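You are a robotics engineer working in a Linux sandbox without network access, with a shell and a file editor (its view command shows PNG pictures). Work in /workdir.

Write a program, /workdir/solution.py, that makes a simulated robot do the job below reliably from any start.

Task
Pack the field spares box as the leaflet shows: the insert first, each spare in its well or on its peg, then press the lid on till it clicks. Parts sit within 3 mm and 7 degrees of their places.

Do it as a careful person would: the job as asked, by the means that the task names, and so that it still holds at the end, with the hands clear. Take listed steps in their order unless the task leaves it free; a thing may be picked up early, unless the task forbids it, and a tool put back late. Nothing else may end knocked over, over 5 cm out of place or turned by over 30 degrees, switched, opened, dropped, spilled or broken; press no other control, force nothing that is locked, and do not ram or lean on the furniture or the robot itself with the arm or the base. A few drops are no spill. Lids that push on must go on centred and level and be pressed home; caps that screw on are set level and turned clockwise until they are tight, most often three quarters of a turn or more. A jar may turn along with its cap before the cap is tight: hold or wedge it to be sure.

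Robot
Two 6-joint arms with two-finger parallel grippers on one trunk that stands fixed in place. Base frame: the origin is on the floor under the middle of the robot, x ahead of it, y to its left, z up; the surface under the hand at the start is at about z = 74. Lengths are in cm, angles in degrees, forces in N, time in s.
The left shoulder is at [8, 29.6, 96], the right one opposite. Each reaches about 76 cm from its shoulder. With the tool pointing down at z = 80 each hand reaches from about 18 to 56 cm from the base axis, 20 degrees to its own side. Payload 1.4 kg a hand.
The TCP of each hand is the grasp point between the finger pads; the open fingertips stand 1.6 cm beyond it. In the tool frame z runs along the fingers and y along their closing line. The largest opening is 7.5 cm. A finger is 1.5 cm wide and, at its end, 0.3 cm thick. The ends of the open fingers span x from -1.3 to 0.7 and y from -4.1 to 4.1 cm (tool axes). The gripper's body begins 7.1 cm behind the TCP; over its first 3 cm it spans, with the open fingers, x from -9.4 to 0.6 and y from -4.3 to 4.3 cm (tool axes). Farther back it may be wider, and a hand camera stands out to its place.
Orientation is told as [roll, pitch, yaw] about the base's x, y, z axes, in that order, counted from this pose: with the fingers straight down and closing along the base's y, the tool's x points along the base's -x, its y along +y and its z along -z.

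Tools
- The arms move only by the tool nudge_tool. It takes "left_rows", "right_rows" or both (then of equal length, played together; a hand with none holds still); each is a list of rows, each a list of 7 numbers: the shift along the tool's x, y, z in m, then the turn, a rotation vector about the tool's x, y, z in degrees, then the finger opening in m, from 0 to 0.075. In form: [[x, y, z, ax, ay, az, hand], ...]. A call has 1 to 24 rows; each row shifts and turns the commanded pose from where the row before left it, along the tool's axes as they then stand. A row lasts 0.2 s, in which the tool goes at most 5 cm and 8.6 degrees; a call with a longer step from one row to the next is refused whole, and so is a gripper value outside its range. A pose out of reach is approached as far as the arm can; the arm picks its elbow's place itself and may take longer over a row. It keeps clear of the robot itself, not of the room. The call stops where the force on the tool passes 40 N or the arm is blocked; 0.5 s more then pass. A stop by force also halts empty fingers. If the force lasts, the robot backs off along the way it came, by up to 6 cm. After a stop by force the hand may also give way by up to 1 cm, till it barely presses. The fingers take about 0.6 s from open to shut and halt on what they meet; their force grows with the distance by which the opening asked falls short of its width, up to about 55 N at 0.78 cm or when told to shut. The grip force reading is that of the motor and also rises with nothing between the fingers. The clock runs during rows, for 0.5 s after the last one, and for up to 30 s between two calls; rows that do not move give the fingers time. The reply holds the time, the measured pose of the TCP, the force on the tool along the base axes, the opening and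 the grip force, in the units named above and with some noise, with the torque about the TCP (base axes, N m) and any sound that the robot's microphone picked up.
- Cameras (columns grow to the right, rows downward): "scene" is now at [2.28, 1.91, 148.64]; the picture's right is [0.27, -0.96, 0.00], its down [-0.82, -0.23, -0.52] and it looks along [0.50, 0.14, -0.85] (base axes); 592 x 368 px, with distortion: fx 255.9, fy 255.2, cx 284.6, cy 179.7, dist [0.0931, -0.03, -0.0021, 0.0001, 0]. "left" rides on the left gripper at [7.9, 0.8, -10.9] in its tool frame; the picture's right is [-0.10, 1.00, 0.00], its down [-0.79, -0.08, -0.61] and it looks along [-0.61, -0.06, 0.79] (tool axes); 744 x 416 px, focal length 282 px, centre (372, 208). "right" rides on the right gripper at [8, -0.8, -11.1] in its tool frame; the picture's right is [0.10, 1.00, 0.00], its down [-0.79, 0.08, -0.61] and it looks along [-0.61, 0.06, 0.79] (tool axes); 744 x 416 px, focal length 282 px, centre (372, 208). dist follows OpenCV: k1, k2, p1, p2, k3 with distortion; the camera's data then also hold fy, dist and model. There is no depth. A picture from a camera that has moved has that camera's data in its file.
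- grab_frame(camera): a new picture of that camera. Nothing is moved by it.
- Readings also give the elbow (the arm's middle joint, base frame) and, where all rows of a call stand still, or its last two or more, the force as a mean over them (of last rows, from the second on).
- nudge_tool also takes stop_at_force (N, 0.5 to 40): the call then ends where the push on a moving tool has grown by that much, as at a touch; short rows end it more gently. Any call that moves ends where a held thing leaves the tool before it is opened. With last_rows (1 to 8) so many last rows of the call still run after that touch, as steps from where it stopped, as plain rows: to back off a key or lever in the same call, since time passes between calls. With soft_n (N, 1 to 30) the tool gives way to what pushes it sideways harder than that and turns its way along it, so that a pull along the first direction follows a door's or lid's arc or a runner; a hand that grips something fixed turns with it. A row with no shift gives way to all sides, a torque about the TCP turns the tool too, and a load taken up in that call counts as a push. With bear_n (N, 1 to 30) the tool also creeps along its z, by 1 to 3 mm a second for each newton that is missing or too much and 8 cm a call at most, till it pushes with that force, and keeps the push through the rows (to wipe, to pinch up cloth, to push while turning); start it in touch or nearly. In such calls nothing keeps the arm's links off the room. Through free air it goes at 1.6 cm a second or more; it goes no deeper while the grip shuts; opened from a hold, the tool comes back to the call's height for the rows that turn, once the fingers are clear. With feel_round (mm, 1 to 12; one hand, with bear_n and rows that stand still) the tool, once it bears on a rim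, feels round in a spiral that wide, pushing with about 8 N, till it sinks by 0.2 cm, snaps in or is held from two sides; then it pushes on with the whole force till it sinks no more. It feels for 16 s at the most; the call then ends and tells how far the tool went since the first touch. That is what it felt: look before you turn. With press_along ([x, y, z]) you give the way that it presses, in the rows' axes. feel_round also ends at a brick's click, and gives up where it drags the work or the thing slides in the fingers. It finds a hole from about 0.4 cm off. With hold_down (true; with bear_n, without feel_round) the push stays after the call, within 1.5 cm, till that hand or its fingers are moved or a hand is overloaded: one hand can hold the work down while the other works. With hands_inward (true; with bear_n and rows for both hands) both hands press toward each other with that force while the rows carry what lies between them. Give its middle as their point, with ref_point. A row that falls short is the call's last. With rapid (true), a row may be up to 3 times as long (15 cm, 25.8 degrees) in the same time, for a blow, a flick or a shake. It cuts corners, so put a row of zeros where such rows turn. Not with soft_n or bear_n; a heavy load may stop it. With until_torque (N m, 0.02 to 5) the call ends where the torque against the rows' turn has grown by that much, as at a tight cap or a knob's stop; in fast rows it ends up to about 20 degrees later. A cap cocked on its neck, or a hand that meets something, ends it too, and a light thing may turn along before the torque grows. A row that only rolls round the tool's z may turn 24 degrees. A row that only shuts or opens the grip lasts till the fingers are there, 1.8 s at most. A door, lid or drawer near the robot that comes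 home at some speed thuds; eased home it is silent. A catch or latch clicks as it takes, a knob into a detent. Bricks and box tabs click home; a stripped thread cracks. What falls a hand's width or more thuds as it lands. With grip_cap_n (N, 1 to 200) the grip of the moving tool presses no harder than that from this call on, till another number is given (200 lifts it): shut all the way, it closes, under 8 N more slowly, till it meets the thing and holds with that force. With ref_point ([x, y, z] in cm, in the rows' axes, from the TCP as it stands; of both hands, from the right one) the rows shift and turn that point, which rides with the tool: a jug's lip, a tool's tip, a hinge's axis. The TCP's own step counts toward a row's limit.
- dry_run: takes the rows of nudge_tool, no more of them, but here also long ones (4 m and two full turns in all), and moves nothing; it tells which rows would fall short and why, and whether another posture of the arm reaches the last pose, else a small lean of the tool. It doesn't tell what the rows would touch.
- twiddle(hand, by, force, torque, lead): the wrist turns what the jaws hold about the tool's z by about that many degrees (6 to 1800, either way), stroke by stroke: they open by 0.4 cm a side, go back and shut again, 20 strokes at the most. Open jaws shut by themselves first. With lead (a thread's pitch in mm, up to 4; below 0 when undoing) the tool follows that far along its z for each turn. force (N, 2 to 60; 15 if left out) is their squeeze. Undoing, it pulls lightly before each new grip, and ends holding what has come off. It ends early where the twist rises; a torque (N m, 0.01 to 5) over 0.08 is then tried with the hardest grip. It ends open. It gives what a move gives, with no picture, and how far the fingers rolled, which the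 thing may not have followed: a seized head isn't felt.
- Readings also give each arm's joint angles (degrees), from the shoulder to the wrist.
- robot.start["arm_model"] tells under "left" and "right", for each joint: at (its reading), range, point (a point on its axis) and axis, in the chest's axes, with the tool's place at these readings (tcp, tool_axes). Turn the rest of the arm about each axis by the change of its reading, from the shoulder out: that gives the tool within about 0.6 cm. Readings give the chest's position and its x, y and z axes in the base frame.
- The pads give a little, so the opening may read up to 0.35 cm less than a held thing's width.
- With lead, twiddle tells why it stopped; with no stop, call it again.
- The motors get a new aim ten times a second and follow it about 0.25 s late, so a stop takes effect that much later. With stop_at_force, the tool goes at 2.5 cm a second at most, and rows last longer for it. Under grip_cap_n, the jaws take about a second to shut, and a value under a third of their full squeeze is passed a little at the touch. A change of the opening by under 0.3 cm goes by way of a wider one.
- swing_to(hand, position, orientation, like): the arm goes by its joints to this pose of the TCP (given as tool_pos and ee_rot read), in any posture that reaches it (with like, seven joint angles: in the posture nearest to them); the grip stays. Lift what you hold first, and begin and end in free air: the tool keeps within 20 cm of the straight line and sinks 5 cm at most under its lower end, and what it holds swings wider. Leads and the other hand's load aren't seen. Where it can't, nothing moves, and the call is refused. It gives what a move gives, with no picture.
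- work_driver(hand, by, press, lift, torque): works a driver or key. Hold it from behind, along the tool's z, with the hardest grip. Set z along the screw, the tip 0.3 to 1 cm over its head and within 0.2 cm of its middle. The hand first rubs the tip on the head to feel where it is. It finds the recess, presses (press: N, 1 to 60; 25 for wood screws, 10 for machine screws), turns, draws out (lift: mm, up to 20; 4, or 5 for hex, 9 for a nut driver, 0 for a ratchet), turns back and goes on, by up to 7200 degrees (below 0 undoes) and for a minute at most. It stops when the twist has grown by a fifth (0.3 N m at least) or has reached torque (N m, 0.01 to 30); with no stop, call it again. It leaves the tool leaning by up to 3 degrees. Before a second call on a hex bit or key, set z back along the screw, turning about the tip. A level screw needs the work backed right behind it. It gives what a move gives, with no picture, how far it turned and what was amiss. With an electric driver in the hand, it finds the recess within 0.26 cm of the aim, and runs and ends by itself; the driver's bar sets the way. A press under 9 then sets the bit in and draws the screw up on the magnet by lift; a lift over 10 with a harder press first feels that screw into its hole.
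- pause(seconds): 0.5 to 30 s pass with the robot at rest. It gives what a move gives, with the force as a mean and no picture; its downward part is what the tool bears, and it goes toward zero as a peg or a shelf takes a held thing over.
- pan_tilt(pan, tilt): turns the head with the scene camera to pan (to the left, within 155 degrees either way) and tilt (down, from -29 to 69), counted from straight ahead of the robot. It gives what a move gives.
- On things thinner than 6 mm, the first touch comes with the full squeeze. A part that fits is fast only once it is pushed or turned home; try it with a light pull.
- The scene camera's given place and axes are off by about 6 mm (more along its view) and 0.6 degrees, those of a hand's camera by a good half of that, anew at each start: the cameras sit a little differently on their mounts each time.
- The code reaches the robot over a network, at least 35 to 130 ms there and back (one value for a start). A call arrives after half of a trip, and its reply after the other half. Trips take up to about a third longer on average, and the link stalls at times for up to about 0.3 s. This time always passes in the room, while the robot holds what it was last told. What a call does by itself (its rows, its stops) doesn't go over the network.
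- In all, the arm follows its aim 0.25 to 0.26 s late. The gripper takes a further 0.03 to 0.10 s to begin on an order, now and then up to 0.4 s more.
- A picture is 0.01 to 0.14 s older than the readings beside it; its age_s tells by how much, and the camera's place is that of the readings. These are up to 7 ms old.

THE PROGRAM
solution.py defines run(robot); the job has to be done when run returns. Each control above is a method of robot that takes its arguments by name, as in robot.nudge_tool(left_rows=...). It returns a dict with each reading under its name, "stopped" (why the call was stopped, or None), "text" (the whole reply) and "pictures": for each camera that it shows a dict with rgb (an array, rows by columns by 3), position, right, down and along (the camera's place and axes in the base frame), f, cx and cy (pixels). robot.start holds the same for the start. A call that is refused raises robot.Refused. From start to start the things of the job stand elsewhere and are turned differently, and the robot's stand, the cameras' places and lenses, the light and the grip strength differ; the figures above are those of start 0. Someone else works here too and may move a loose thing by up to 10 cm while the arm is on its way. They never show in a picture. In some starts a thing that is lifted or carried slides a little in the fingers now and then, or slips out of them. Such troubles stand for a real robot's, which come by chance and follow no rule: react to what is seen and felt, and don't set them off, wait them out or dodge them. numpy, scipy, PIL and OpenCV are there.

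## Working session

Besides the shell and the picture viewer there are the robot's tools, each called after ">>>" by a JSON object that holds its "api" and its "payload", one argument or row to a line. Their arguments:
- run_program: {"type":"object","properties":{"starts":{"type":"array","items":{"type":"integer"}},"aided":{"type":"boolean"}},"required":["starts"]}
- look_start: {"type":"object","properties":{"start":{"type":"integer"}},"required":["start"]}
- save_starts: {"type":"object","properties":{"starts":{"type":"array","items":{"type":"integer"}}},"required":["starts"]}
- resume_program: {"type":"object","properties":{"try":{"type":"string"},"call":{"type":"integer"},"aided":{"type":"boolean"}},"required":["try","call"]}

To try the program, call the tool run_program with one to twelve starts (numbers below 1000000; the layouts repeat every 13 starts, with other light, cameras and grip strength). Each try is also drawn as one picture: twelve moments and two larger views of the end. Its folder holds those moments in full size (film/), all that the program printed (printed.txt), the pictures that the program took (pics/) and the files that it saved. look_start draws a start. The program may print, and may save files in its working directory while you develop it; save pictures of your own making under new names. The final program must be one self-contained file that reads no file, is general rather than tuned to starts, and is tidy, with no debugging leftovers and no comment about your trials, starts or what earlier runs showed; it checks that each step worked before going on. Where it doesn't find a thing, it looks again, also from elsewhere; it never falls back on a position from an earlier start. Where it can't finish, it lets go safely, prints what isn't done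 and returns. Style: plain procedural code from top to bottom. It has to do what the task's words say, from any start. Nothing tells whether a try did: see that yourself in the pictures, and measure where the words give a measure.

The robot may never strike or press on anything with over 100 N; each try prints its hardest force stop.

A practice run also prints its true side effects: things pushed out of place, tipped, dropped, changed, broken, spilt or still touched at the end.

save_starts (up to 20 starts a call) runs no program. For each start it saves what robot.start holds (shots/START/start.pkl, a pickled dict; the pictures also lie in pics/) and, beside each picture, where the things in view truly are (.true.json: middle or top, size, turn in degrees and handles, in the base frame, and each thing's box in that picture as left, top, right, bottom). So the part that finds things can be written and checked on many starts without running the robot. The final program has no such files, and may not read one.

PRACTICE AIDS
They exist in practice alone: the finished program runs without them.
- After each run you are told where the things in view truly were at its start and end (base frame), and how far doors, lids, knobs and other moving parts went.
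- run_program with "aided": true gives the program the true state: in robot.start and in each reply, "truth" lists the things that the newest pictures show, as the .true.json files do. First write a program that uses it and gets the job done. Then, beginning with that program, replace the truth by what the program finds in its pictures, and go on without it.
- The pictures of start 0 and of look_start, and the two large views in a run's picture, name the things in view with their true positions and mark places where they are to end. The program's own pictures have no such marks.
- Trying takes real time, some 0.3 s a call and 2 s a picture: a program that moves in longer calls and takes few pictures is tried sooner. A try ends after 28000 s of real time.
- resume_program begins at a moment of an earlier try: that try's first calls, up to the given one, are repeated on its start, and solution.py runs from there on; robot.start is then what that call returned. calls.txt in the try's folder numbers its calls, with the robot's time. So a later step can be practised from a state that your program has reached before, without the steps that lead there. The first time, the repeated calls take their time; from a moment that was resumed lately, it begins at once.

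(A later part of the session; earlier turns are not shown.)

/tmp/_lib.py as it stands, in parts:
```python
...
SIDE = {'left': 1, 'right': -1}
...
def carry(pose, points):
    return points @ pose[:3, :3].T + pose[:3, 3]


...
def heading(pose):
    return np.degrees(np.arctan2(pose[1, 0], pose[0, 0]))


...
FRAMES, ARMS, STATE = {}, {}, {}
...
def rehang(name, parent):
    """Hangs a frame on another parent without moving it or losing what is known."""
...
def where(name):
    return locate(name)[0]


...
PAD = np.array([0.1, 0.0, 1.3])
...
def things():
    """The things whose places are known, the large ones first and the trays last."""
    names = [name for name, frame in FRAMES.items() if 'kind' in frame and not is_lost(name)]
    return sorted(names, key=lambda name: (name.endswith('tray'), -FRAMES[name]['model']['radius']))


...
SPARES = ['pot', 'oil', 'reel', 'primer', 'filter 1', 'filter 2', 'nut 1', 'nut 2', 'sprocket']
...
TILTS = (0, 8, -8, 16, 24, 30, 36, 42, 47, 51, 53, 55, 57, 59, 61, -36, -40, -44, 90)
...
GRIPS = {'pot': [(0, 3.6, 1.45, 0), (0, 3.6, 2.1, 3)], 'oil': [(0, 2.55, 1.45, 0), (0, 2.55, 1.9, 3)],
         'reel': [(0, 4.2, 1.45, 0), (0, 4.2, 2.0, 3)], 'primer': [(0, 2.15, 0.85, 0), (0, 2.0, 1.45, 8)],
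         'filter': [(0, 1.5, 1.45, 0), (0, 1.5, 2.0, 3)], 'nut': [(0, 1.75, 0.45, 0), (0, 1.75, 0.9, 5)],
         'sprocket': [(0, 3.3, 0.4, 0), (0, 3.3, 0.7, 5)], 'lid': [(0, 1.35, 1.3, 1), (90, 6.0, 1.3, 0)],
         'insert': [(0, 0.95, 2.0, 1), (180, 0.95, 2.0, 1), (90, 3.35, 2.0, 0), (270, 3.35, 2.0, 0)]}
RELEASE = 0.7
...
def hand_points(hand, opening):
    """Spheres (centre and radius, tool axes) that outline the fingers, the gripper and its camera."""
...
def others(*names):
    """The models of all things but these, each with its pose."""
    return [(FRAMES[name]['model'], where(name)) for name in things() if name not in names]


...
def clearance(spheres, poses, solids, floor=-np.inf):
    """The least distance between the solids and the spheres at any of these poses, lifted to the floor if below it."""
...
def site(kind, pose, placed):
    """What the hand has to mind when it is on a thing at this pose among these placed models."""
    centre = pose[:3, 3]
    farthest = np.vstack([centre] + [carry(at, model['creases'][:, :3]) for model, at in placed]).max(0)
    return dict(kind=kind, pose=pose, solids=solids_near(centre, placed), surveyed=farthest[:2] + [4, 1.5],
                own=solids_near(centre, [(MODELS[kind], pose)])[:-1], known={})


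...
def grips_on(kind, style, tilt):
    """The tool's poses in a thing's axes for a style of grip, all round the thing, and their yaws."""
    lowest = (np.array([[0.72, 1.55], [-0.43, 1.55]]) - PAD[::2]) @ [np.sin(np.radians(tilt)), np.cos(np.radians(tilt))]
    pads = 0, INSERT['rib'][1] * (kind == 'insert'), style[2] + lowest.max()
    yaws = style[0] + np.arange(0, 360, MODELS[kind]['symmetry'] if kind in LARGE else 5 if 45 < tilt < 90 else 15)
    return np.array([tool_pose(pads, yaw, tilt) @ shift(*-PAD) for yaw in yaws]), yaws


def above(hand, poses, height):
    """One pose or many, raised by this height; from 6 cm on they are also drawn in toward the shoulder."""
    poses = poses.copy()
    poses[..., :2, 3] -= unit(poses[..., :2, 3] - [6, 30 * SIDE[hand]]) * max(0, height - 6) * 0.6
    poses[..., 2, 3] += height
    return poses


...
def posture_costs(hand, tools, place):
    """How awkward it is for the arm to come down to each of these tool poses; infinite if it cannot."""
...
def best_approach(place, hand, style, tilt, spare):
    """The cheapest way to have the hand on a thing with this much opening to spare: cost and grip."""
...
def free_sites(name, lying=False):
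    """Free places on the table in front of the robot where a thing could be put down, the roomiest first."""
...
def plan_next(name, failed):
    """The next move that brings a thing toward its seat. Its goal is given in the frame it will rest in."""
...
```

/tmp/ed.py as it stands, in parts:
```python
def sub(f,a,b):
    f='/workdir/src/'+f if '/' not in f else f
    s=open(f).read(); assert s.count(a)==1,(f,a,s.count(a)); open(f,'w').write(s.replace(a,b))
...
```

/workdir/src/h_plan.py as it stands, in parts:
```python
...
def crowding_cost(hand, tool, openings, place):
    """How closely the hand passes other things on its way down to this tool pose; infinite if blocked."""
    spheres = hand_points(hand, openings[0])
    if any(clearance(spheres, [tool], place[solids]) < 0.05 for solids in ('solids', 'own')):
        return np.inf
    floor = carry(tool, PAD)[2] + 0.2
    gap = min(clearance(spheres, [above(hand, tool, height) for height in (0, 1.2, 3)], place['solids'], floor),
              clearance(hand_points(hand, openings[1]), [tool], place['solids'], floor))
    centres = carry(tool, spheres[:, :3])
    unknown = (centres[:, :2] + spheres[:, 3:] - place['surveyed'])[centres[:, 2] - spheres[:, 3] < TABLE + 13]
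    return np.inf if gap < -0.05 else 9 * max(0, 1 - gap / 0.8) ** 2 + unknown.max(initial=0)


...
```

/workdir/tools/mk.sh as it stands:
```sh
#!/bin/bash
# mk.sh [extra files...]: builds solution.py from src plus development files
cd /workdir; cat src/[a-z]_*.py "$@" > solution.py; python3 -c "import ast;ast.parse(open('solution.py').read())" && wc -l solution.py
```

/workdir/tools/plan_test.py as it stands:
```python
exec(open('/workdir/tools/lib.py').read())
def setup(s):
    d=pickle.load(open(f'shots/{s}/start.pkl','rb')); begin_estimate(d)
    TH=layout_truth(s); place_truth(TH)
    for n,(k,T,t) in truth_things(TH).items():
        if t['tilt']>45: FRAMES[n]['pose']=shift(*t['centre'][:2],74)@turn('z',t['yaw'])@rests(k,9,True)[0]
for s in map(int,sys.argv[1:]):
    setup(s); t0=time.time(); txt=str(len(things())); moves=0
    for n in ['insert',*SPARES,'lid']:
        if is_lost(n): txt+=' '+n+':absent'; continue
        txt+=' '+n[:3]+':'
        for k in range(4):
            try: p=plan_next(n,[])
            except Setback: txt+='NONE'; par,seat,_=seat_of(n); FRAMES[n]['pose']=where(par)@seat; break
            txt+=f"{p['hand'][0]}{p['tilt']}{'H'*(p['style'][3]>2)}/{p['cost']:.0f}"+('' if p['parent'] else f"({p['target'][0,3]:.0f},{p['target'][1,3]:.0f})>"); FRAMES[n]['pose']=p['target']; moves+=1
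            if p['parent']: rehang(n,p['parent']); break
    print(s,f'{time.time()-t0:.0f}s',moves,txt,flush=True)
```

```bash
cd /workdir && cat src/j_handle.py src/k_job.py
```

```text
# ---------------------------------------------------------------- picking and placing

HOVER = 0.45
# Where the foot is tried, from the middle of its seat, when it does not go in at once.
SEARCH_OFFSETS = np.r_[np.zeros((2, 3)), 0.08 * circle(4), 0.15 * circle(6)[[0, 3, 1, 4, 2, 5]]]
WEIGHTS = {'insert': 1.7, 'lid': 1.0}


def lose(name):
    """Marks a thing's place as unknown; its frame keeps the place where it last was."""
    rehang(name, None)
    FRAMES[name]['lost'] = True


def aim_grip(robot, name, plan):
    """Looks at the thing to be picked and gives the tool's pose for the grip."""
    if look(robot, plan['hand'])['status'].get(name) == 'missing':
        lose(name)
        raise Setback('it is not where it was')
    moved = as_step(inverse(plan['source']) @ where(name))
    if np.linalg.norm(moved[:3]) > 1.2 or np.linalg.norm(moved[3:]) > 0.3:
        raise Setback('it stands otherwise than it seemed to')
    return where(name) @ plan['pick']


def check_hold(robot, name, hand):
    """Looks at a thing in the hand; gives what else the picture shows."""
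    for _ in range(2):
        status = look(robot, hand)['status']
        if status.get(name) != 'missing':
            return status
    raise Setback('it is not in the fingers as it should be')


def pick_up(robot, name, plan):
    hand, kind = plan['hand'], FRAMES[name]['kind']
    make_way(robot, hand)
    ARMS[hand]['opening'] = plan['opening']
    travel(robot, hand, overhead(hand, plan['source'] @ plan['pick'], plan['source']))
    top = carry(where(name), MODELS[kind]['creases'][:, :3])[:, 2].max()
    over_top = top + 1.6 - carry(where(name) @ plan['pick'], PAD)[2]
    for height, tolerance in ((over_top, 0.3), (0, 0.2)):
        goal = above(hand, aim_grip(robot, name, plan), height)
        glide(robot, hand, goal)
        settle(robot, hand, goal, tolerance)
    settle(robot, hand, aim_grip(robot, name, plan), 0.1)
    note('grasp', name, plan)  # DEV
    grip(robot, hand, 0, 200 if name in LARGE else 25)
    note('gripped', name, plan)  # DEV
    if abs(ARMS[hand]['width'] + 0.1 - plan['width']) > 0.4:
        grip(robot, hand, plan['opening'])
        lose(name)
        raise Setback('the fingers did not close on it')
    loosen(name, doubt(0.1, 0.02, 1.5, 12 if kind == 'nut' else 2))
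    rehang(name, hand)
    ARMS[hand]['load'] = WEIGHTS.get(name, 0.2)
    rise(robot, hand)
    check_hold(robot, name, hand)
    note('lifted', name, plan)  # DEV


def goal_of(name, plan):
    """The pose in which a held thing is to rest. A spare may be turned about its own axis as it sits in the fingers."""
    twist = 0 if name in LARGE else heading(plan['pick'] @ FRAMES[name]['pose'])
    return where(plan['parent']) @ plan['goal'] @ turn('z', twist)


def tool_for(name, plan):
    return goal_of(name, plan) @ inverse(FRAMES[name]['pose'])


def height_left(name, plan):
    return where(name)[2, 3] - goal_of(name, plan)[2, 3]


def watch(robot, name, plan):
    """Looks at a held thing and at its seat; tells whether the seat is hidden."""
    status = check_hold(robot, name, plan['hand']).get(plan['parent'])
    if status == 'missing':
        raise Setback(f"the {plan['parent']} is not where it was")
    return status == 'hidden'


def peer_past(robot, name, plan):
    """Holds a large thing aside for a look at the box that it hides."""
    hand, over = plan['hand'], where(plan['hand'])
    glide(robot, hand, max((over @ shift(y=y) for y in (7, -7)), key=lambda pose: room_to_limits(angles_for(hand, pose))))
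    watch(robot, name, plan)
    glide(robot, hand, overhead(hand, tool_for(name, plan), goal_of(name, plan)))


def bring_over(robot, name, plan, heights):
    """Carries a held thing over its goal and comes down to each of these heights in turn."""
    hand = plan['hand']
    travel(robot, hand, overhead(hand, tool_for(name, plan), goal_of(name, plan)))
    for height in heights:
        if watch(robot, name, plan) and name in LARGE:
            peer_past(robot, name, plan)
        goal = above(hand, tool_for(name, plan), height)
        glide(robot, hand, goal)
        settle(robot, hand, goal, 0.3)


def shoulder_way(hand, point):
    """How far a point that rides with the tool goes for each degree of the shoulder."""
    _, axes, points = arm_chain(hand, link_angles(hand))
    return np.radians(np.cross(axes[SHOULDER], point - points[SHOULDER]))


def misalignment(name, plan, mouth):
    """How far a held thing's rim would miss a pose if the shoulder alone lowered it there."""
    foot = where(name)[:3, 3]
    way = shoulder_way(plan['hand'], foot)
    miss = foot + way / way[2] * (mouth[2, 3] - foot[2]) - mouth[:3, 3]
    turned = as_step(inverse(mouth) @ where(name))[3:] * FRAMES[name]['model']['radius']
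    return np.linalg.norm(np.r_[miss, turned * ([0.3, 0.3, 0.7] if name in LARGE else [0.25, 0.25, 0])])


def line_up(robot, name, plan, lift):
    """Holds a thing just over the mouth of its seat, so that lowering the shoulder alone takes it in."""
    hand, large = plan['hand'], name in LARGE
    tolerance, wrist_slack = (0.06, 0.25) if large else (0.04, 1.2)
    watch(robot, name, plan)
    for _ in range(4):
        mouth, in_hand = lift @ goal_of(name, plan), FRAMES[name]['pose']
        way = shoulder_way(hand, mouth[:3, 3])
        tool = shift(*way / way[2] * HOVER) @ mouth @ inverse(in_hand)
        for step in range(25):
            angles, now = angles_to_put(hand, in_hand[:3, 3], tool, wrist_slack), link_angles(hand)
            if abs((angles - now)[SHOULDER] * way[2]) < 0.25:
                angles[SHOULDER] = now[SHOULDER]
                if misalignment(name, plan, mouth) < tolerance + 0.001 * step:
                    break
            inch(robot, hand, angles)
        inch(robot, hand, link_angles(hand))
        note('inched', name, plan, lift)  # DEV
        watch(robot, name, plan)
        note('lined', name, plan, lift)  # DEV
        if misalignment(name, plan, lift @ goal_of(name, plan)) < tolerance + 0.025:
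            return


def dip(robot, hand, level):
    """Lowers the pads to a level by the shoulder alone, or until the hand bears lightly on something."""
    arm = ARMS[hand]
    sticking = sum(friction_band(hand, arm['joints']))[SHOULDER]
    for _ in range(20):
        command, angle = arm['command'].copy(), link_angles(hand)[SHOULDER]
        if carry(where(hand), PAD)[2] < level or command[SHOULDER] - angle > sticking + 1.2:
            return
        command[SHOULDER] = max(command[SHOULDER] + 0.3, angle + sticking - 0.2)
        send(robot, hand, [command])


def lower(robot, name, plan, height):
    """Dips a held thing to a height above its goal."""
    dip(robot, plan['hand'], carry(where(plan['hand']), PAD)[2] + height - height_left(name, plan))


def unsettle_box():
    """Contact may have shifted the box, and the insert in it."""
    loosen('box', doubt(0.15, 0, 0, 0.6))
    if FRAMES['insert']['parent'] == 'box':
        loosen('insert', doubt(0.05, 0, 0, 0.2))


def let_go(robot, hand, opening):
    bear(robot, hand, 0)
    grip(robot, hand, opening)
    for name in held_by(hand):
        rehang(name, None)
    rise(robot, hand)


def confirm_rest(robot, name, plan, pose, cov):
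    """Lets go of a thing and sees whether it stays at this pose."""
    let_go(robot, plan['hand'], plan['width'] + (RELEASE if plan['parent'] and name in SPARES else 2))
    set_frame(name, plan['parent'], inverse(where(plan['parent'])) @ pose, cov)
    if plan['parent']:
        unsettle_box()
    status = look(robot, plan['hand'])['status'].get(name)
    note('rests', name, plan)  # DEV
    if status == 'missing':
        lose(name)
        raise Setback('it did not stay where it was put')


def set_down(robot, name, plan):
    """Stands a held thing on the table."""
    bring_over(robot, name, plan, [0.8])
    lower(robot, name, plan, -0.15)
    pose = shift(*where(name)[:2, 3] - plan['goal'][:2, 3]) @ goal_of(name, plan)
    confirm_rest(robot, name, plan, pose, doubt(0.2, 0.03, 0.1, 5, room_axes(pose)))


def push_down(robot, name, plan):
    """Takes a thing that has entered its seat down to the floor of it."""
    hand = plan['hand']
    glide(robot, hand, shift(z=-height_left(name, plan) - 0.1) @ where(hand), 0.5, free=False)
    lower(robot, name, plan, 0)
    unsettle_box()
    watch(robot, name, plan)
    note('pushed', name, plan)  # DEV
    return height_left(name, plan) < 0.35


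def put_in(robot, name, plan):
    """Puts a held thing into its seat."""
    hand, depth = plan['hand'], seat_of(name)[2]
    over_rim = where('box')[2, 3] + BOX['height'] + 0.8 - goal_of(name, plan)[2, 3]
    bring_over(robot, name, plan, [over_rim, depth + 0.9] if name in SPARES else [depth + 1.2])
    for offset in SEARCH_OFFSETS:
        line_up(robot, name, plan, shift(*offset[:2], depth))
        checkpoint('hover')  # DEV
        lower(robot, name, plan, depth - (0.5 if name == 'lid' else 0.3))
        note('dipped', name, plan, shift(z=depth))  # DEV
        if height_left(name, plan) < depth - 0.2 and (name == 'lid' or push_down(robot, name, plan)):
            cov = doubt(0.06, 0.1, 0.4, 0.4) if name in LARGE else doubt(0.04, 0.05, 1, 8)
            return confirm_rest(robot, name, plan, goal_of(name, plan) @ shift(z=-DROP.get(name, 0)), cov)
        glide(robot, hand, shift(z=depth + 0.8 - height_left(name, plan)) @ where(hand), 0.5, free=False)
        unsettle_box()
    raise Setback('it would not go into its place')


def pressing_pose(hand):
    """The most upright tool pose with the fingertips on the middle of the lid's handle, and its cost."""
    spot = carry(where('lid'), np.array([0, 0, LID['handle'][4]]))
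    azimuth = np.degrees(np.arctan2(spot[1] - 30 * SIDE[hand], spot[0] - 6))
    for tilt in range(10, 55, 3):
        pose = tool_pose(spot, azimuth, tilt) @ shift(-0.6, 0, -FINGER[0][0])
        if angles_for(hand, pose)[2] > 60:
            break
    return tilt, pose


def press_lid(robot):
    """Presses on the middle of the lid, straight down and harder and harder, until it clicks."""
    hand = min(SIDE, key=lambda hand: pressing_pose(hand)[0])
    make_way(robot, hand)
    ARMS[hand]['opening'] = 0.3
    travel(robot, hand, above(hand, pressing_pose(hand)[1], 4))
    for height in (1.5, 0.5):
        if look(robot, hand)['status'].get('lid') == 'missing':
            raise Setback('the box is not where it was')
        goal = above(hand, pressing_pose(hand)[1], height)
        glide(robot, hand, goal)
        settle(robot, hand, goal, 0.2)
    dip(robot, hand, carry(goal, PAD)[2] - 1.2)
    clicks = STATE['clicks']
    for force in range(6, 40, 3):
        home = STATE['clicks'] > clicks
        bear(robot, hand, -force)
        say('press', force, STATE['reply'][hand + '_wrist_force'], where(hand)[:3, 3] - goal[:3, 3], ARMS[hand]['command'] - link_angles(hand))  # DEV
        if home:
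            break
    STATE['lid home'] = STATE['clicks'] > clicks
    bear(robot, hand, 0)
    glide(robot, hand, above(hand, where(hand), 4))
    unsettle_box()
    look(robot, hand)
    if not STATE['lid home']:
        rehang('lid', None)
        raise Setback('it did not click')


# ---------------------------------------------------------------- the job

ORDER = ['insert', *SPARES, 'lid']
FIRST_VIEWS = [(38, -15), (58, -15), (58, 18), (38, 18)]
MORE_VIEWS = [(28, 25), (48, 32), (66, 25), (66, 4), (48, 4), (28, 4), (28, -10), (28, -25), (48, -30), (66, -22), (66, -6)]
AROUND = np.array([(0, 0), (7, 0), (-7, 0), (0, 9), (0, -9)])


def is_packed(name):
    return not is_lost(name) and FRAMES[name]['parent'] == seat_of(name)[0]


def view(robot, spot):
    """Looks at a spot of the bench with the nearer hand's camera."""
    hand = 'left' if spot[1] > 0 else 'right'
    spot = np.clip(spot, (26, -50), (68, 55))
    azimuth = np.degrees(np.arctan2(spot[1] - 30 * SIDE[hand], spot[0] - 6))
    poses = [tool_pose((*spot, TABLE), azimuth, tilt) @ shift(1.4, 0, -17) for tilt in range(8, 50, 8)]
    make_way(robot, hand)
    ARMS[hand]['opening'] = OPEN
    travel(robot, hand, next((pose for pose in poses if room_to_limits(angles_for(hand, pose)) > 5), poses[-1]))
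    return look(robot, hand)


def overview(robot, pan=12, tilt=56):
    """Looks at the whole bench with the hands out of the way."""
    for hand in SIDE:
        park(robot, hand)
    take_reply(robot.pan_tilt(pan=pan, tilt=tilt))
    return look(robot, 'scene')


def find_large_things(robot):
    for pan, tilt in ((12, 56), (22, 52), (2, 60)):
        if any(map(is_lost, ('insert', 'lid', 'box'))):
            shot = overview(robot, pan, tilt)
            for names in (['insert'], ['lid', 'box'], ['picking tray']):
                search(shot, names)
    if is_lost('lid tray') and not is_lost('insert') and not is_lost('lid'):
        middle = (where('insert')[:2, 3] + where('lid')[:2, 3]) / 2
        set_frame('lid tray', None, shift(*middle, TABLE) @ turn('z', heading(where('insert'))), doubt(0.5, 0.02, 0.1, 2),
                  model=MODELS['lid tray'], kind='lid tray')


def find_moved_box(shot):
    """Finds the box, with what is in it, within a hand's width of where it was."""
    names, wide = ['box'] + [name for name in ORDER if is_packed(name)], doubt(5, 0.02, 0.1, 15)
    best = max((fit_frames(shot, names, wide) for _ in range(8)), key=rating)
    if rating(best) > max(0.75, rating(fit_frames(shot, names)) + 0.1):
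        loosen('box', wide)
        learn(best['slope'], best['information'], best['pull'])


def find_in_seat(shot, name):
    """Sees whether a lost thing sits in its seat after all."""
    parent, seat, _ = seat_of(name)
    if name in FRAMES and is_lost(name) and not is_lost(parent) and (name in LARGE or is_packed('insert')):
        last, seat = FRAMES[name]['pose'], seat @ shift(z=-DROP.get(name, 0))
        if name == 'insert' and (inverse(where(parent)) @ last)[0, 0] < 0:
            seat = seat @ turn('z', 180)
        set_frame(name, parent, seat, doubt(0.06, 0.1, 0.5, 0.5) if name in LARGE else doubt(0.04, 0.05, 1, 20), lost=False)
        result = fit_frames(shot, [name])
        if rating(result) < LEAST_RATING.get(kind_of(name), 1.0) or result['share'] < 0.4:
            FRAMES[name].update(parent=None, pose=last, lost=True)


def find(robot, names):
    """Looks from one place after another until these things are known, first around where they last were."""
    for leniency in (0, 0.12):
        find_large_things(robot)
        near = [where(name)[:2, 3] + step for name in names if name in FRAMES and is_lost(name) for step in AROUND]
        for spot in near + (MORE_VIEWS + FIRST_VIEWS):
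            if not any(map(is_lost, names)):
                return
            shot = view(robot, spot)
            for name in ORDER:
                find_in_seat(shot, name)
            search(shot, [name for name in LARGE if name != 'lid tray'])
            for lying in (False, True):
                search(shot, SPARES, (spot, (15, 25)), lying, leniency)
        if any(map(is_lost, names)):
            for name in ORDER + ['box'] * (not any(map(is_packed, ORDER))):
                if not is_lost(name) and not is_packed(name):
                    lose(name)


def survey(robot):
    find_large_things(robot)
    for spot in FIRST_VIEWS:
        search(view(robot, spot), SPARES)
    STATE['surveyed'] = True
    find(robot, ['box', *ORDER])


def check_contents(robot):
    """Sees the insert and every spare in its seat before the lid goes on."""
    unseen = ORDER[:-1]
    for step in AROUND:
        status = view(robot, where('box')[:2, 3] + step)['status']
        unseen = [name for name in unseen if status.get(name) != 'seen']
        if not unseen:
            return
    for name in set(unseen) & set(SPARES):
        lose(name)
    raise Setback('not seen in its seat: ' + ', '.join(unseen))


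def empty_hands(robot):
    """After a setback: takes the hands up, sees where the box now is and puts down what is still held."""
    for hand, arm in ARMS.items():
        restate_command(robot, hand)
        if arm['opening'] > 0 or arm['width'] < 0.4 or not held_by(hand):
            for name in held_by(hand):
                lose(name)
            let_go(robot, hand, max(arm['opening'], arm['width'] + RELEASE))
    if not is_lost('box'):
        find_moved_box(overview(robot))
    for name in held_by('left') + held_by('right'):
        set_down(robot, name, plan_putting_aside(name, STATE['plan']))


def advance(robot, name, failed):
    """Takes a thing one move nearer to being packed."""
    if name == 'lid' and not covers('box', where('lid')[:3, 3]):
        check_contents(robot)
    if not is_packed(name):
        plan = STATE['plan'] = plan_next(name, failed)
        note('plan', name, plan)  # DEV
        pick_up(robot, name, plan)
        checkpoint('held')  # DEV
        (put_in if plan['parent'] else set_down)(robot, name, plan)
        checkpoint('done')  # DEV
    elif name == 'lid':
        press_lid(robot)


def pack(robot):
    """Packs the things in the leaflet's order, going back to any that is no longer in its seat."""
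    failed, troubled = {name: [] for name in ORDER}, False
    for _ in range(80):
        name = next((name for name in ORDER if not is_packed(name)), 'lid')
        if STATE['lid home'] or len(failed[name]) > 7:
            return
        try:
            if troubled:
                empty_hands(robot)
            STATE['plan'], troubled = None, False
            if not STATE['surveyed']:
                survey(robot)
                checkpoint('surveyed')  # DEV
            find(robot, ['box', name])
            if is_lost('box') or is_lost(name):
                return
            advance(robot, name, failed[name])
        except (Setback, robot.Refused) as trouble:
            print(f'Setback with the {name}: {trouble}')
            failed[name].append(STATE['plan'] and (STATE['plan']['hand'], STATE['plan']['tilt']))
            troubled = True


def withdraw(robot):
    """Puts down what is still held and takes both hands clear."""
    for _ in range(3):
        try:
            if held_by('left') + held_by('right'):
                empty_hands(robot)
            for hand in SIDE:
                park(robot, hand)
            return
        except (Setback, robot.Refused) as trouble:
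            print(f'Setback while taking the hands clear: {trouble}')


def run(robot):
    STATE.update({'plan': None, 'surveyed': False, 'lid home': False})
    begin_estimate(robot.start)
    begin_motion(robot)
    pack(robot)
    withdraw(robot)
    left_over = [name for name in ORDER if not is_packed(name)]
    if left_over:
        print('Not packed: ' + ', '.join(left_over))
    print('The lid has clicked home.' if STATE['lid home'] else 'The lid is not pressed home.')
```

```bash
cd /workdir && cat src/e_seeing.py src/f_finding.py
```

```text
# ---------------------------------------------------------------- keeping track of things

PAD = np.array([0.1, 0.0, 1.3])
SLIDE = np.diag(np.r_[0.25, 0.02, 0.35, np.radians([1, 7, 3])] ** 2)


def things():
    """The things whose places are known, the large ones first and the trays last."""
    names = [name for name, frame in FRAMES.items() if 'kind' in frame and not is_lost(name)]
    return sorted(names, key=lambda name: (name.endswith('tray'), -FRAMES[name]['model']['radius']))


def held_by(hand):
    return [name for name in things() if FRAMES[name]['parent'] == hand]


def slack(name):
    """The covariance of how a thing may have shifted: in the fingers, in its seat or on the table."""
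    frame = FRAMES[name]
    if frame['parent'] in ARMS:
        at_pads = adjoint(inverse(frame['pose']) @ shift(*PAD))
        return at_pads @ SLIDE @ at_pads.T
    if frame['parent'] is None:
        return doubt(0.5, 0.02, 0.1, 4, room_axes(frame['pose']))
    return doubt(0.12, 0.05, 0.3, 0.5) if name == 'insert' else doubt(0.08, 0.05, 2, 10)


def fit_frames(shot, names, extra=0):
    """Fits these frames' models as one rigid group, from where they are believed to be."""
    pose, slope = between(shot['camera'], names[0])
    group = [(FRAMES[name]['model'], between(names[0], name)[0]) for name in names]
    result = fit(shot, group, pose, slope @ STATE['cov'] @ slope.T + extra, scenery(shot, names))
    return result and dict(result, slope=slope)


def follow(shot, name):
    """Finds a thing again close to its place and learns from it: 'seen', or 'missing' if it should have shown
    plainly, else 'hidden'."""
    plain, held = False, FRAMES[name]['parent'] in ARMS
    for extra in (np.zeros((6, 6)), slack(name)):
        result = fit_frames(shot, [name], extra)
        shot['fits'][name] = result  # DEV
        if result is None or (result['share'] < 0.4 and result['distinct'] < 45):
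            break
        plain = plain or (not extra.any() and (result['share'] > 0.65 or result['distinct'] > 100))
        enough = 0.4 if not extra.any() else 0.5 if plain else 0.65
        if (result['edge_match'] > enough and result['surprise'] < (12 if held else 25)
                and (result['colour_match'] > 0.3 or result['edge_match'] > 0.7 or len(result['spots']) < 6)):
            loosen(name, extra)
            trust = 0.02 if name.endswith('tray') else 1
            learn(result['slope'], trust * result['information'], trust * result['pull'])
            return 'seen'
    return 'missing' if plain else 'hidden'


def find_fingers(shot, hand):
    """Learns from the empty fingers how the camera sits on the hand."""
    result = fit_frames(shot, [hand])
    shot['fits'][hand] = result  # DEV
    if result and result['edge_match'] > 0.5 and result['surprise'] < 40:
        learn(result['slope'], result['information'] / 4, result['pull'] / 4)


def find_bearings(shot):
    """While a camera's aim is still vague, sets it roughly by all that it shows."""
    names = [name for name in things() if FRAMES[name]['parent'] not in ARMS]
    if names:
        slope = between(shot['camera'], names[0])[1][3:]
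        if np.trace(slope @ STATE['cov'] @ slope.T) > np.radians(2.5) ** 2:
            result = fit_frames(shot, names)
            if not result or result['edge_match'] < 0.35 or result['distinct'] < 100:
                return False
            learn(result['slope'], result['information'] / 50, result['pull'] / 50)
    return True


def digest(camera, picture):
    """Updates the estimate by a picture; the shot that comes back tells what was seen in it."""
    shot = dict(prepare(camera, picture), status={})
    shot['fits'] = {}  # DEV
    if camera in ARMS:
        arm = ARMS[camera]
        note_joints(camera, joints_near(camera, arm['joints'], 0.05, read_camera(picture) @ inverse(arm['mount'])))
        if not held_by(camera):
            find_fingers(shot, camera)
    else:
        set_frame(shot['camera'], None, read_camera(picture), doubt(0.4, 0.9, 0.5, 0.5))
    shot['aimed'] = find_bearings(shot)
    if shot['aimed']:
        for name in things():
            shot['status'][name] = follow(shot, name)
    return shot


def look(robot, camera):
    return digest(camera, robot.grab_frame(camera=camera)['pictures'][camera])


# ---------------------------------------------------------------- searching a picture for things

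LARGE = ['insert', 'lid', 'box', 'lid tray', 'picking tray']
SPARES = ['pot', 'oil', 'reel', 'primer', 'filter 1', 'filter 2', 'nut 1', 'nut 2', 'sprocket']
BENCH = (48, 5), (24, 60)
LEAST_RATING = {'picking tray': 0.6, 'box': 0.9, 'nut': 1.15}


def kind_of(name):
    return name.rstrip(' 12')


def grid(centre, half, step):
    """Points a step apart on a level rectangle."""
    xs, ys = (c + step * np.arange(-round(h / step), round(h / step) + 1) for c, h in zip(centre, half))
    return np.dstack(np.meshgrid(xs, ys)).reshape(-1, 2)


def covers(name, point, margin=0.0):
    """Whether a point lies over a known thing's footprint."""
    if name not in things():
        return False
    inside = carry(inverse(where(name)), np.r_[point[:2], TABLE])
    return (np.abs(inside[:2]) < FRAMES[name]['model']['size'][:2] / 2 + margin).all()


def ground(kind, point):
    """The height at which a thing of this kind would stand there."""
    if kind == 'box' or kind.endswith('tray'):
        return TABLE
    if kind not in LARGE and covers('insert', point):
        return where('insert')[2, 3] + INSERT['top']
    on_tray = covers('lid tray', point) or covers('picking tray', point)
    return TABLE + TRAY_FLOOR * (on_tray or (kind in LARGE and 'lid tray' not in things()))


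def rests(kind, step, lying):
    """The poses in which a thing may rest on the origin, about a step apart at its rim."""
    model, pose = MODELS[kind], np.eye(4)
    if lying:
        pose = shift(z=model['size'][0] / 2) @ turn('y', 90) @ turn('z', 90) @ shift(*-model['middle'])
    whole = 360 if lying else model['symmetry']
    count = int(np.radians(whole) * model['radius'] / step / 1.5) + 1
    return [turn('z', whole * k / count) @ pose for k in range(count)]


def guesses(shot, kind, area, lying):
    """Poses within an area (centre and half sizes) where the picture has a thing's colours and outline, best first."""
    model, camera = MODELS[kind], where(shot['camera'])
    tile, blur, farthest = (10, 2, 150) if kind in LARGE else (5, 1, 48)
    found, jitter = [], np.array([0.5, 0.5, 0, 0, 0, 0.75 / model['radius']])
    for spot in grid(*area, tile):
        spot = np.r_[spot, ground(kind, spot)]
        seen = inverse(camera) @ shift(*spot)
        if not in_picture(shot, seen[:3, 3], -20) or seen[2, 3] > farthest:
            continue
        step = 2 * blur * seen[2, 3] / shot['focal'][0]
        steps = np.pad(grid((0, 0), (tile / 2, tile / 2), step), ((0, 0), (0, 4)))
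        for rest in rests(kind, step, lying):
            view = outlook(shot, [(model, rest)], seen, most=100)
            colours = colour_scores(shot, view, seen, steps[:, :3])
            if view['share'] < 0.5 or colours.max() < 0.25:
                break
            likely = np.nonzero(colours > colours.max() - 0.35)[0]
            scores = edge_scores(shot, view, seen, steps[likely], blur) + 0.15 * colours[likely]
            if scores.max() > 0.25:
                best = np.repeat(likely[np.argsort(-scores)[:6]], 30)
                finer = steps[best] + STATE['random'].uniform(-step, step, (len(best), 6)) * jitter
                scores = edge_scores(shot, view, seen, finer, blur - 1) + 0.15 * colours[best]
                found.append((scores.max(), shift(*spot) @ as_pose(finer[scores.argmax()]) @ rest, spot[2]))
    for _, pose, level in sorted(found, key=lambda entry: -entry[0]):
        ray = pose[:3, 3] - camera[:3, 3]
        yield shift(*ray / ray[2] * (ground(kind, pose[:3, 3]) - level)) @ pose


def is_free(kind, pose):
    """Whether no known thing is where this one would be."""
    middle = carry(pose, MODELS[kind]['middle'])
    for name in things():
        other = FRAMES[name]['model']
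        if name in LARGE:
            packing = name != 'lid' and kind not in LARGE and FRAMES['insert']['parent'] == 'box'
            taken = name.endswith('tray') == kind.endswith('tray') and covers(name, middle, 0.5) and not packing
        else:
            gap = np.linalg.norm(carry(where(name), other['middle']) - middle)
            taken = kind not in LARGE and gap < 0.45 * (other['size'][0] + MODELS[kind]['size'][0])
        if taken:
            return False
    return True


def rating(result):
    return result['edge_match'] + result['colour_match'] / 2 if result else 0


def candidates(shot, kind, area, lying):
    """A few different guesses at a thing, each fitted to the picture and rated."""
    model, camera, tried, rated = MODELS[kind], inverse(where(shot['camera'])), [], []
    for pose in guesses(shot, kind, area, lying):
        if len(tried) == 6:
            break
        apart = [as_step(inverse(other) @ pose) for other in tried]
        if is_free(kind, pose) and all(np.linalg.norm(step[:3]) > 0.3 * model['radius']
                                       or (kind != 'nut' and np.linalg.norm(step[3:]) > 1) for step in apart):
            tried.append(pose)
            spread_of_guess = (0.6, 0.2, 0.3, 3) if kind in LARGE else (0.15, 0.1, 5 * lying, 8)
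            result = fit(shot, [(model, np.eye(4))], camera @ pose, doubt(*spread_of_guess, room_axes(pose)), scenery(shot))
            if result and result['share'] > 0.5:
                rated.append(dict(result, kind=kind, guess=pose, rating=rating(result)))
    return rated


def take_up(shot, name, candidate):
    """Enters a thing that has been found into the estimate."""
    kind, pose = candidate['kind'], candidate['guess']
    set_frame(name, None, pose, doubt(3, 0.04, 0.1 if lean(pose) < 45 else 5, 15, room_axes(pose)),
              model=MODELS[kind], kind=kind, lost=False)
    learn(between(shot['camera'], name)[1], candidate['information'], candidate['pull'])
    shot['status'][name] = 'seen'


def search(shot, names, area=BENCH, lying=False, leniency=0.0):
    """Searches a picture for those of these things that are lost and takes up the ones it is sure of."""
    lost = [name for name in names if is_lost(name)]
    kinds = sorted(set(map(kind_of, lost))) if shot['aimed'] else []
    rated = [candidate for kind in kinds for candidate in candidates(shot, kind, area, lying)]
    for candidate in sorted(rated, key=lambda candidate: -candidate['rating']):
        kind = candidate['kind']
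        wanted = [name for name in lost if kind_of(name) == kind and is_lost(name)]
        if wanted and candidate['rating'] > LEAST_RATING.get(kind, 1.0) - leniency and is_free(kind, candidate['guess']):
            take_up(shot, wanted[0], candidate)
```

```bash
cd /workdir && export OMP_NUM_THREADS=1 OPENBLAS_NUM_THREADS=1 && cat > /tmp/t8.py <<'EOF'
exec(open('/workdir/tools/plan_test.py').read().split('for s in map')[0])
setup(1)
for n in things(): print(n, where(n)[:3,3].round(1), round(heading(where(n))))
for n in ['insert',*SPARES]:
    if where(n)[0,3]>68: break
    for k in range(4):
        p=plan_next(n,[]); FRAMES[n]['pose']=p['target']
        if p['parent']: rehang(n,p['parent']); break
print(n)
src=site('nut',where(n),others(n))
for hand in SIDE:
  for style in GRIPS['nut']:
    for tilt in TILTS:
      for spare in (2.2,1.0):
        c,g=best_approach(src,hand,style,tilt,spare)
        if c<np.inf: 
            print(hand,style,tilt,spare,round(c,1))
            print([ (tuple(s['pose'][:2,3]), round(best_approach(s,hand,style,tilt,RELEASE)[0],1)) for s in free_sites(n)])
EOF
python3 /tmp/t8.py
```

```text
box [54.1 15.2 74. ] 177
lid [64.9 44.5 74.4] -90
insert [51.  44.5 74.4] -90
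reel [45.6 26.3 74. ] 80
pot [ 62.9 -10.3  74.4] 8
oil [ 53.3 -23.3  74. ] -173
filter 1 [38.9 26.3 74. ] 1
filter 2 [ 41.9 -15.3  74. ] -98
primer [54.1 -9.2 74.4] -64
sprocket [40.6  1.8 74. ] 12
nut 1 [33.6 -5.4 74. ] 55
nut 2 [70.6  2.7 74. ] -105
lid tray [58.  44.5 74. ] -90
picking tray [54.5 -7.5 74. ] -90
nut 2
```

```bash
cd /workdir && export OMP_NUM_THREADS=1 OPENBLAS_NUM_THREADS=1 && cat >> /tmp/t8.py <<'EOF'
pl=src
print([ (m, FRAMES[m]['model']['size'].round(1), where(m)[:3,3].round(1)) for m in things()])
for hand in SIDE:
 for style in GRIPS['nut']:
  for tilt in (51,53,55,57,59):
    G,Y=grips_on('nut',style,tilt); T=pl['pose']@G; C=posture_costs(hand,T,pl); o=[]
    for tool,c,y in zip(T,C,Y):
        y=(y+heading(pl['pose'])+180)%360-180
        if c<99 and y>-18 and y<20:
            sp=hand_points(hand,2.75); floor=carry(tool,PAD)[2]+.2
            cs=np.array([clearance(s[None],[tool],pl['solids']) for s in sp]); 
            o.append(f"{y:.0f}:p{c:.0f} c{cs.min():.2f}@{sp[cs.argmin(),:3]} own{clearance(sp,[tool],pl['own']):.2f}"+str(np.array([clearance(sp,[above(hand,tool,h)],pl['solids'],floor) for h in(0,1.2,3)]).round(2)))
    if o: print(hand,style[2],tilt,*o,sep='\n   ')
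EOF
python3 /tmp/t8.py | tail -n +16
```

```text
[('box', array([21. , 12.6,  5.8]), array([54.1, 15.2, 74. ])), ('lid', array([21. , 12.6,  2.7]), array([64.9, 44.5, 74.4])), ('insert', array([20.1, 11.7,  4. ]), array([54.1, 15.2, 74.4])), ('reel', array([4.2, 4.2, 3. ]), array([61. , 12.2, 74.7])), ('pot', array([3.6, 3.6, 3.1]), array([46.8, 12.8, 74.7])), ('oil', array([2.6, 2.6, 3.9]), array([55.7, 11.7, 74.7])), ('filter 1', array([1.5, 1.5, 3.6]), array([62.3, 18.2, 74.7])), ('filter 2', array([1.5, 1.5, 3.6]), array([58.9, 18.4, 74.7])), ('primer', array([2.2, 2.2, 3. ]), array([54.7, 18.8, 75.2])), ('sprocket', array([3.3, 3.3, 1.3]), array([40.6,  1.8, 74. ])), ('nut 1', array([1.7, 2. , 1.6]), array([50.3, 18.8, 75.9])), ('nut 2', array([1.7, 2. , 1.6]), array([70.6,  2.7, 74. ])), ('lid tray', array([23.7, 28.7,  1.2]), array([58. , 44.5, 74. ])), ('picking tray', array([21.7, 21.7,  1.2]), array([54.5, -7.5, 74. ]))]
left
   0.45
   51
   -15:p51 c-0.01@[  9.    0.8 -12.2] own0.52[-0.01 -0.21 -0.01]
left
   0.45
   53
   -15:p9 c-0.04@[  8.    0.8 -11. ] own0.52[-0.04 -0.47 -0.02]
   -10:p14 c0.07@[ 0.2  3.9 -7.6] own0.47[ 0.07 -0.47  1.23]
   -5:p57 c0.02@[  8.    0.8 -11. ] own0.42[ 0.02 -0.38  1.4 ]
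left
   0.45
   55
   -15:p5 c-0.18@[ 0.2  3.9 -7.6] own0.52[-0.18 -0.02 -0.02]
   -10:p6 c0.02@[ 0.2  3.9 -7.6] own0.47[0.02 0.04 0.72]
   -5:p10 c0.02@[  8.    0.8 -11. ] own0.42[0.02 0.04 0.9 ]
   0:p41 c-0.92@[  8.    0.8 -11. ] own0.38[-0.92  0.04  1.07]
left
   0.45
   57
   -15:p3 c-0.41@[ 0.2  3.9 -7.6] own0.52[-0.41 -0.07 -0.02]
   -10:p4 c-0.22@[  8.    0.8 -11. ] own0.47[-0.09  0.49  0.17]
   -5:p5 c-0.22@[  8.    0.8 -11. ] own0.41[-0.09  0.02  0.35]
   0:p10 c-1.25@[  8.    0.8 -11. ] own0.38[-1.25 -0.22  0.54]
left
   0.45
   59
   -15:p2 c-0.77@[  9.    0.8 -12.2] own0.52[-0.52 -0.02 -0.43]
   -10:p3 c-0.77@[  9.    0.8 -12.2] own0.47[-0.09  0.38 -0.31]
   -5:p3 c-0.77@[  9.    0.8 -12.2] own0.41[-0.09  0.02 -0.2 ]
   0:p5 c-1.25@[  8.    0.8 -11. ] own0.39[-1.25 -0.77 -0.01]
   5:p13 c-1.17@[  9.    0.8 -12.2] own0.40[-0.77 -0.73  0.18]
left
   0.9
   51
   -15:p48 c-0.22@[  8.    0.8 -11. ] own0.52[-0.22 -0.01 -0.01]
left
   0.9
   53
   -15:p9 c-0.02@[  9.    0.8 -12.2] own0.52[-0.02 -0.26 -0.02]
   -10:p14 c0.28@[  8.    0.8 -11. ] own0.47[ 0.28 -0.1   1.35]
   -5:p52 c0.04@[  8.    0.8 -11. ] own0.42[0.04 0.06 1.85]
left
   0.9
   55
   -15:p5 c-0.02@[  9.    0.8 -12.2] own0.52[-0.02 -0.41 -0.02]
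   -10:p6 c0.27@[ 0.2  3.9 -7.6] own0.47[ 0.27 -0.41  1.17]
   -5:p10 c0.02@[  8.    0.8 -11. ] own0.42[ 0.02 -0.41  1.35]
   0:p37 c-0.47@[  8.    0.8 -11. ] own0.43[-0.47 -0.26  1.52]
left
   0.9
   57
   -15:p3 c-0.02@[  9.    0.8 -12.2] own0.52[-0.02 -0.02 -0.02]
   -10:p4 c0.03@[ 0.2  3.9 -7.6] own0.47[0.03 0.09 0.61]
   -5:p5 c0.02@[  8.    0.8 -11. ] own0.41[0.02 0.09 0.8 ]
   0:p10 c-0.97@[  8.    0.8 -11. ] own0.42[-0.84  0.09  0.99]
   5:p87 c-0.77@[  8.    0.8 -11. ] own0.39[-0.77  0.09  1.18]
left
   0.9
   59
   -15:p2 c-0.32@[  9.    0.8 -12.2] own0.52[-0.24 -0.11 -0.12]
   -10:p3 c-0.32@[  9.    0.8 -12.2] own0.47[0.01 0.56 0.06]
   -5:p3 c-0.32@[  9.    0.8 -12.2] own0.41[0.02 0.02 0.24]
   0:p5 c-1.25@[  8.    0.8 -11. ] own0.40[-0.84 -0.32  0.43]
   5:p13 c-0.77@[  8.    0.8 -11. ] own0.40[-0.77 -0.32  0.63]
right
   0.9
   59
   15:p86 c-0.72@[  9.   -0.8 -12.2] own0.39[-0.04  0.48  1.25]
```

```bash
cd /workdir && export OMP_NUM_THREADS=1 OPENBLAS_NUM_THREADS=1 && cat > /tmp/e.py <<'EOF'
exec(open('/tmp/ed.py').read())
sub('h_plan.py',"""    if any(clearance(spheres, [tool], place[solids]) < 0.05 for solids in ('solids', 'own')):
        return np.inf
""","""    least = clearance(spheres, [tool], place['solids'])
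    if least < -0.15 or clearance(spheres, [tool], place['own']) < 0.05:
        return np.inf
""")
sub('h_plan.py',"""    return np.inf if gap < -0.05 else 9 * max(0, 1 - gap / 0.8) ** 2 + unknown.max(initial=0)
""","""    brushing = max(0.05 - least, -0.05 - gap)
    return np.inf if gap < -0.3 else 9 * max(0, 1 - gap / 0.8) ** 2 + (brushing > 0) * (30 + 100 * brushing) + unknown.max(initial=0)
""")
EOF
python3 /tmp/e.py; (python3 tools/plan_test.py 1 2 3 5 6 7 > /tmp/p1.txt & python3 tools/plan_test.py 8 9 10 11 12 0 4 > /tmp/p2.txt; wait); cat /tmp/p1.txt /tmp/p2.txt; grep -n "ring\|1\.2" src/b_models.py | head -20
```

```text
1 11s 15 14 ins:l16/3 pot:r42/7(33,15)>l-8/2 oil:r16/7(33,-0)>l24/4 ree:l36/6 pri:r30/6(33,15)>l8/2 fil:l30/6 fil:l30/8 nut:l8/4 nut:l55/61(33,-0)>l0/2 spr:l0/4 lid:l36/7
2 9s 15 14 ins:l16/1 pot:l36/5 oil:r0/5(33,0)>l16/2 ree:l36/7 pri:l8/0 fil:l0/3 fil:l16/7 nut:r30/9(33,0)>l0/4 nut:r51/9(33,5)>l0/3 spr:l42/18(38,-0)>l16/4 lid:l36/5
3 8s 15 14 ins:l8/1 pot:l57/7(28,5)>l-8/2 oil:l30/3 ree:l30/6 pri:r47/5(28,5)>l8/0 fil:r24/7(33,-10)>l16/4 fil:r30/8(28,-5)>l0/4 nut:r36/7 nut:r24/7 spr:l16/3 lid:l36/5
5 8s 16 14 ins:l8/1 pot:l-8/2 oil:l30/4 ree:r8/9(28,-15)>l30/6 pri:r24/4(38,-0)>l8/0 fil:l24/4 fil:r8/7(28,-10)>l8/4 nut:r51/9(38,0)>l8/4 nut:r16/7 spr:l47/9(38,-5)>l16/3 lid:l36/5
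6 8s 12 14 ins:l24/3 pot:l-8/6 oil:l30/5 ree:l47/9 pri:l30/9 fil:l36/10 fil:l30/8 nut:l36/7 nut:l8/3 spr:l16/6 lid:l51/10(28,-5)>l16/5
7 7s 15 14 ins:l8/2 pot:r0/5(28,-0)>l-8/2 oil:r36/6(33,10)>l0/3 ree:l36/6 pri:r53/9(38,-0)>l8/3 fil:l57/14(38,0)>l30/5 fil:l24/7 nut:l8/5 nut:l0/3 spr:l16/4 lid:l36/7
8 10s 15 14 ins:l16/2 pot:l51/14 oil:r8/6(28,-15)>l24/3 ree:r47/11(33,-15)>l30/6 pri:l16/1 fil:l36/8(28,-10)>l8/3 fil:r0/8(28,-10)>l8/5 nut:l24/7 nut:l24/6 spr:l30/6 lid:l30/4
9 10s 15 14 ins:l8/1 pot:l42/8 oil:r55/9(33,15)>l16/2 ree:l36/6 pri:r-40/5(28,-5)>l8/1 fil:l24/6 fil:r53/10(33,-10)>l16/5 nut:l8/4 nut:r53/15(33,5)>l0/2 spr:l0/5 lid:l36/5
10 8s 12 14 ins:l0/2 pot:r36/5 oil:r24/3 ree:r30/6 pri:r16/1 fil:r8/3 fil:l36/11 nut:l24/5 nut:l24/5 spr:l36/9(33,-10)>l16/4 lid:l30/5
11 10s 16 14 ins:l0/2 pot:r24/5(28,10)>l-8/1 oil:l30/8 ree:r8/8(28,5)>l0/5 pri:r53/7(38,-5)>l24/2 fil:r59H/18(33,-15)>l24/4 fil:l24/6 nut:r0/7(28,-5)>l8/4 nut:l30/5 spr:r24/7 lid:l30/5
12 5s 12 14 ins:l16/1 pot:l36/5 oil:l24/3 ree:l42/10 pri:l16/1 fil:l0/5 fil:l8/5 nut:l16/7 nut:l0/3 spr:r53/17(38,-0)>l16/5 lid:l42/6
0 8s 15 14 ins:l16/1 pot:r53/12(43,20)>l36/5 oil:l42/7 ree:l36/9 pri:r53/6(33,-0)>l8/0 fil:l0/3 fil:r24/8(28,-5)>l0/5 nut:l0/5 nut:r0/7(28,0)>l0/4 spr:l24/5 lid:l36/5
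4 8s 16 14 ins:l16/2 pot:l36/6(28,0)>l-8/2 oil:l8/1 ree:l36/7 pri:l55H/20(38,10)>l8/1 fil:l16/4 fil:r59/9(33,0)>l0/4 nut:l8/4 nut:l0/3 spr:r24/7(38,0)>l16/4 lid:l51/6(28,-0)>l0/1
24:    'oil': [(1.3, 0.1, RED), (1.29, 2.71, RED), (1.16, 2.85, RED), (0.85, 3.12, PALE), (0.83, 4.0, PALE), (0, 4.0, ANY)],
74:    ring = circle(int(np.clip(radius * 24, 12, 36)))
75:    model['creases'].append(np.c_[centre + radius * ring, np.cross([0, 0, 1], ring), np.zeros((len(ring), 6))])
106:    ring, last = circle(36), None
113:            add_skin(model, [x, y, z] + r * ring, slope[0] * ring + [0, 0, slope[1]], colour, slope[0] > 0.1)
115:            add_solid(model, np.r_[[x, y, z0] + r0 * ring[::3], [x, y, z1] + r1 * ring[::3]])
176:def tray_model(length, width, rings=()):
180:    outer_top, inner_top = outer + [0, 0, 1.2], inner + [0, 0, 1.2 - TRAY_FLOOR]
187:    for x, y in rings:
188:        add_turned(model, [(1.1, TRAY_FLOOR, ANY), (1.1, 1.2, ANY), (0, 1.2, ANY)], x, y)
189:    if rings:
191:    return finished(model, 360 if rings else 180)
```

```bash
cd /workdir && tools/mk.sh tools/dev.py && cat tools/dev.py && rm -rf /tmp/src_024 && cp -r src /tmp/src_024
```

```text
1969 solution.py
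# ---- development harness (not part of the final program)
import pickle,time,os
np.set_printoptions(precision=2,suppress=True,linewidth=190)
DEV=dict(n=0,log=[],truth=None,t0=time.time())
KIND={'field spares box':'box','moulded insert':'insert','starter cord reel':'reel','fuel filter':'filter','mixing oil shot':'oil','gear grease pot':'pot','fuel primer':'primer','rim sprocket':'sprocket','long cover nut':'nut','spares box lid':'lid'}
def say(*a): print(f"[{DEV['n']} {STATE['reply']['clock']:.0f}s]" if 'reply' in STATE else '',*a,flush=True)
class Spy:
    def __init__(s,robot): s.r=robot; s.start=robot.start; s.Refused=robot.Refused
    def __getattr__(s,k):
        def call(**kw):
            r=getattr(s.r,k)(**kw); DEV['n']+=1
            if r.get('truth'): DEV['truth']=r['truth']
            DEV['log'].append((DEV['n'],k,kw,{a:b for a,b in r.items() if a!='pictures'},{h:ARMS[h]['command'].copy() for h in ARMS}))
            if r.get('stopped') or any(w in r.get('text','').lower() for w in('click','heard','thud','sound','out of reach','crack')): say('TEXT',r.get('stopped'),[l for l in r['text'].split('\n') if not l.startswith(('left_','right_','chest','head','clock','left joints','right joints'))])
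            return r
        return call
_digest=digest
def snapshot(): return dict(FRAMES={n:{k:v for k,v in f.items() if k!='model'} for n,f in FRAMES.items()},ARMS=ARMS,STATE={k:v for k,v in STATE.items() if k not in('shots',)},n=DEV['n'])
def restore(d):
    FRAMES.clear(); FRAMES.update(d['FRAMES']); ARMS.update(d['ARMS']); STATE.update(d['STATE']); DEV['n']=d['n']
    for n,f in FRAMES.items():
        if 'kind' in f: f['model']=MODELS[f['kind']]
        if n in ARMS: f['model']=gripper_model(ARMS[n].get('width',7.5))
def digest(camera,picture):
    os.makedirs('dev',exist_ok=True)
    s=snapshot(); s['STATE']=dict(s['STATE']); k=2*len(ARM_SPREAD)+6*len(FRAMES); s['STATE']['cov']=STATE['cov'][:k,:k]; s['STATE'].pop('reply',None)
    pickle.dump(dict(s,camera=camera,picture=picture,truth=DEV['truth']),open(f"dev/{DEV['n']:04d}.pkl",'wb'))
    shot=_digest(camera,picture)
    say('look',camera,' '.join(f"{n[:3]}{'' if shot['status'].get(n,'seen')=='seen' else '?!'}:{f['edge_match']*10:.0f}{min(9,f['colour_match']*10):.0f}/{f['surprise']:.0f}" for n,f in shot['fits'].items() if f and shot['status'].get(n)!='hidden' and not n.endswith('tray')))
    return shot
def checkpoint(tag): pickle.dump(snapshot(),open(f"cp_{DEV['n']}_{tag}.pkl",'wb')); say('CHECKPOINT',tag)
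def dump(): pickle.dump(DEV['log'],open('calls.pkl','wb'))
def place_truth(truth):
    seen={}
    for t in truth:
        k=KIND.get(t['name'],t['name'])
        if k in MODELS:
            seen[k]=seen.get(k,0)+1; n=k if k not in('nut','filter') else f'{k} {seen[k]}'
            if n not in FRAMES: set_frame(n,None,shift(*t['centre'][:2],t['foot_top_z'][0])@turn('z',t['yaw']),doubt(.3,.03 if k in('box','insert','lid') else .2,.1,2),model=MODELS[k],kind=k,lost=False)
def true_of(name):
    c=where(name)[:3,3]; T=[t for t in DEV['truth'] or [] if KIND.get(t['name'],t['name'])==FRAMES[name]['kind']]
    if T: t=min(T,key=lambda t:np.hypot(*(t['centre'][:2]-c[:2]))); return f"true {t['centre'][:2]} z{t['foot_top_z'][0]} yaw{t['yaw']} tilt{t['tilt']} | est {c} yaw{heading(where(name)):.1f} tilt{lean(where(name)):.1f}"
    return f"est {c} yaw{heading(where(name)):.1f} tilt{lean(where(name)):.1f}"
def note(tag,name,plan,lift=None):
    h=plan['hand']; deg=[10,10,10,57.3,57.3,57.3]; R=STATE['reply']
    if tag=='plan': say('=====',name,h,plan['tilt'],plan['style'][0],f"cost {plan['cost']:.1f} open {plan['opening']:.1f}",plan['source'][:3,3],'->',plan['parent'],plan['target'][:3,3])
    elif tag=='grasp': say(tag,as_step(inverse(where(name)@plan['pick'])@where(h))*deg,true_of(name))
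    elif tag=='gripped': say(tag,ARMS[h]['width'],plan['width'],R[h+'_gripper_force'])
    elif tag=='lifted': say(tag,as_step(plan['pick']@FRAMES[name]['pose'])*deg,true_of(name))
    elif tag=='rests': say(tag,as_step(inverse(plan['goal'])@FRAMES[name]['pose'])*deg,true_of(name))
    else:
        g=(np.eye(4) if lift is None else lift)@goal_of(name,plan); o=as_step(where(name)@inverse(g)); o[:3]=where(name)[:3,3]-g[:3,3]
        say(tag,f'miss {misalignment(name,plan,g)*10:.2f}' if lift is not None else '',o*deg,'lag',ARMS[h]['command']-link_angles(h),*(['F',R[h+'_wrist_force']] if tag[:2] in('di','pr','pu') else []),true_of(name) if tag in('pushed','pressed') else '')
_take_up=take_up
def take_up(shot,name,c):
    _take_up(shot,name,c); say('FOUND',name,f"{c['rating']:.2f}",true_of(name) if DEV['truth'] else where(name)[:3,3])
_run=run
def main(robot): _run(robot)
def run(robot):
    try: DEV['truth']=robot.start.get('truth'); main(Spy(robot))
    finally: dump()
```

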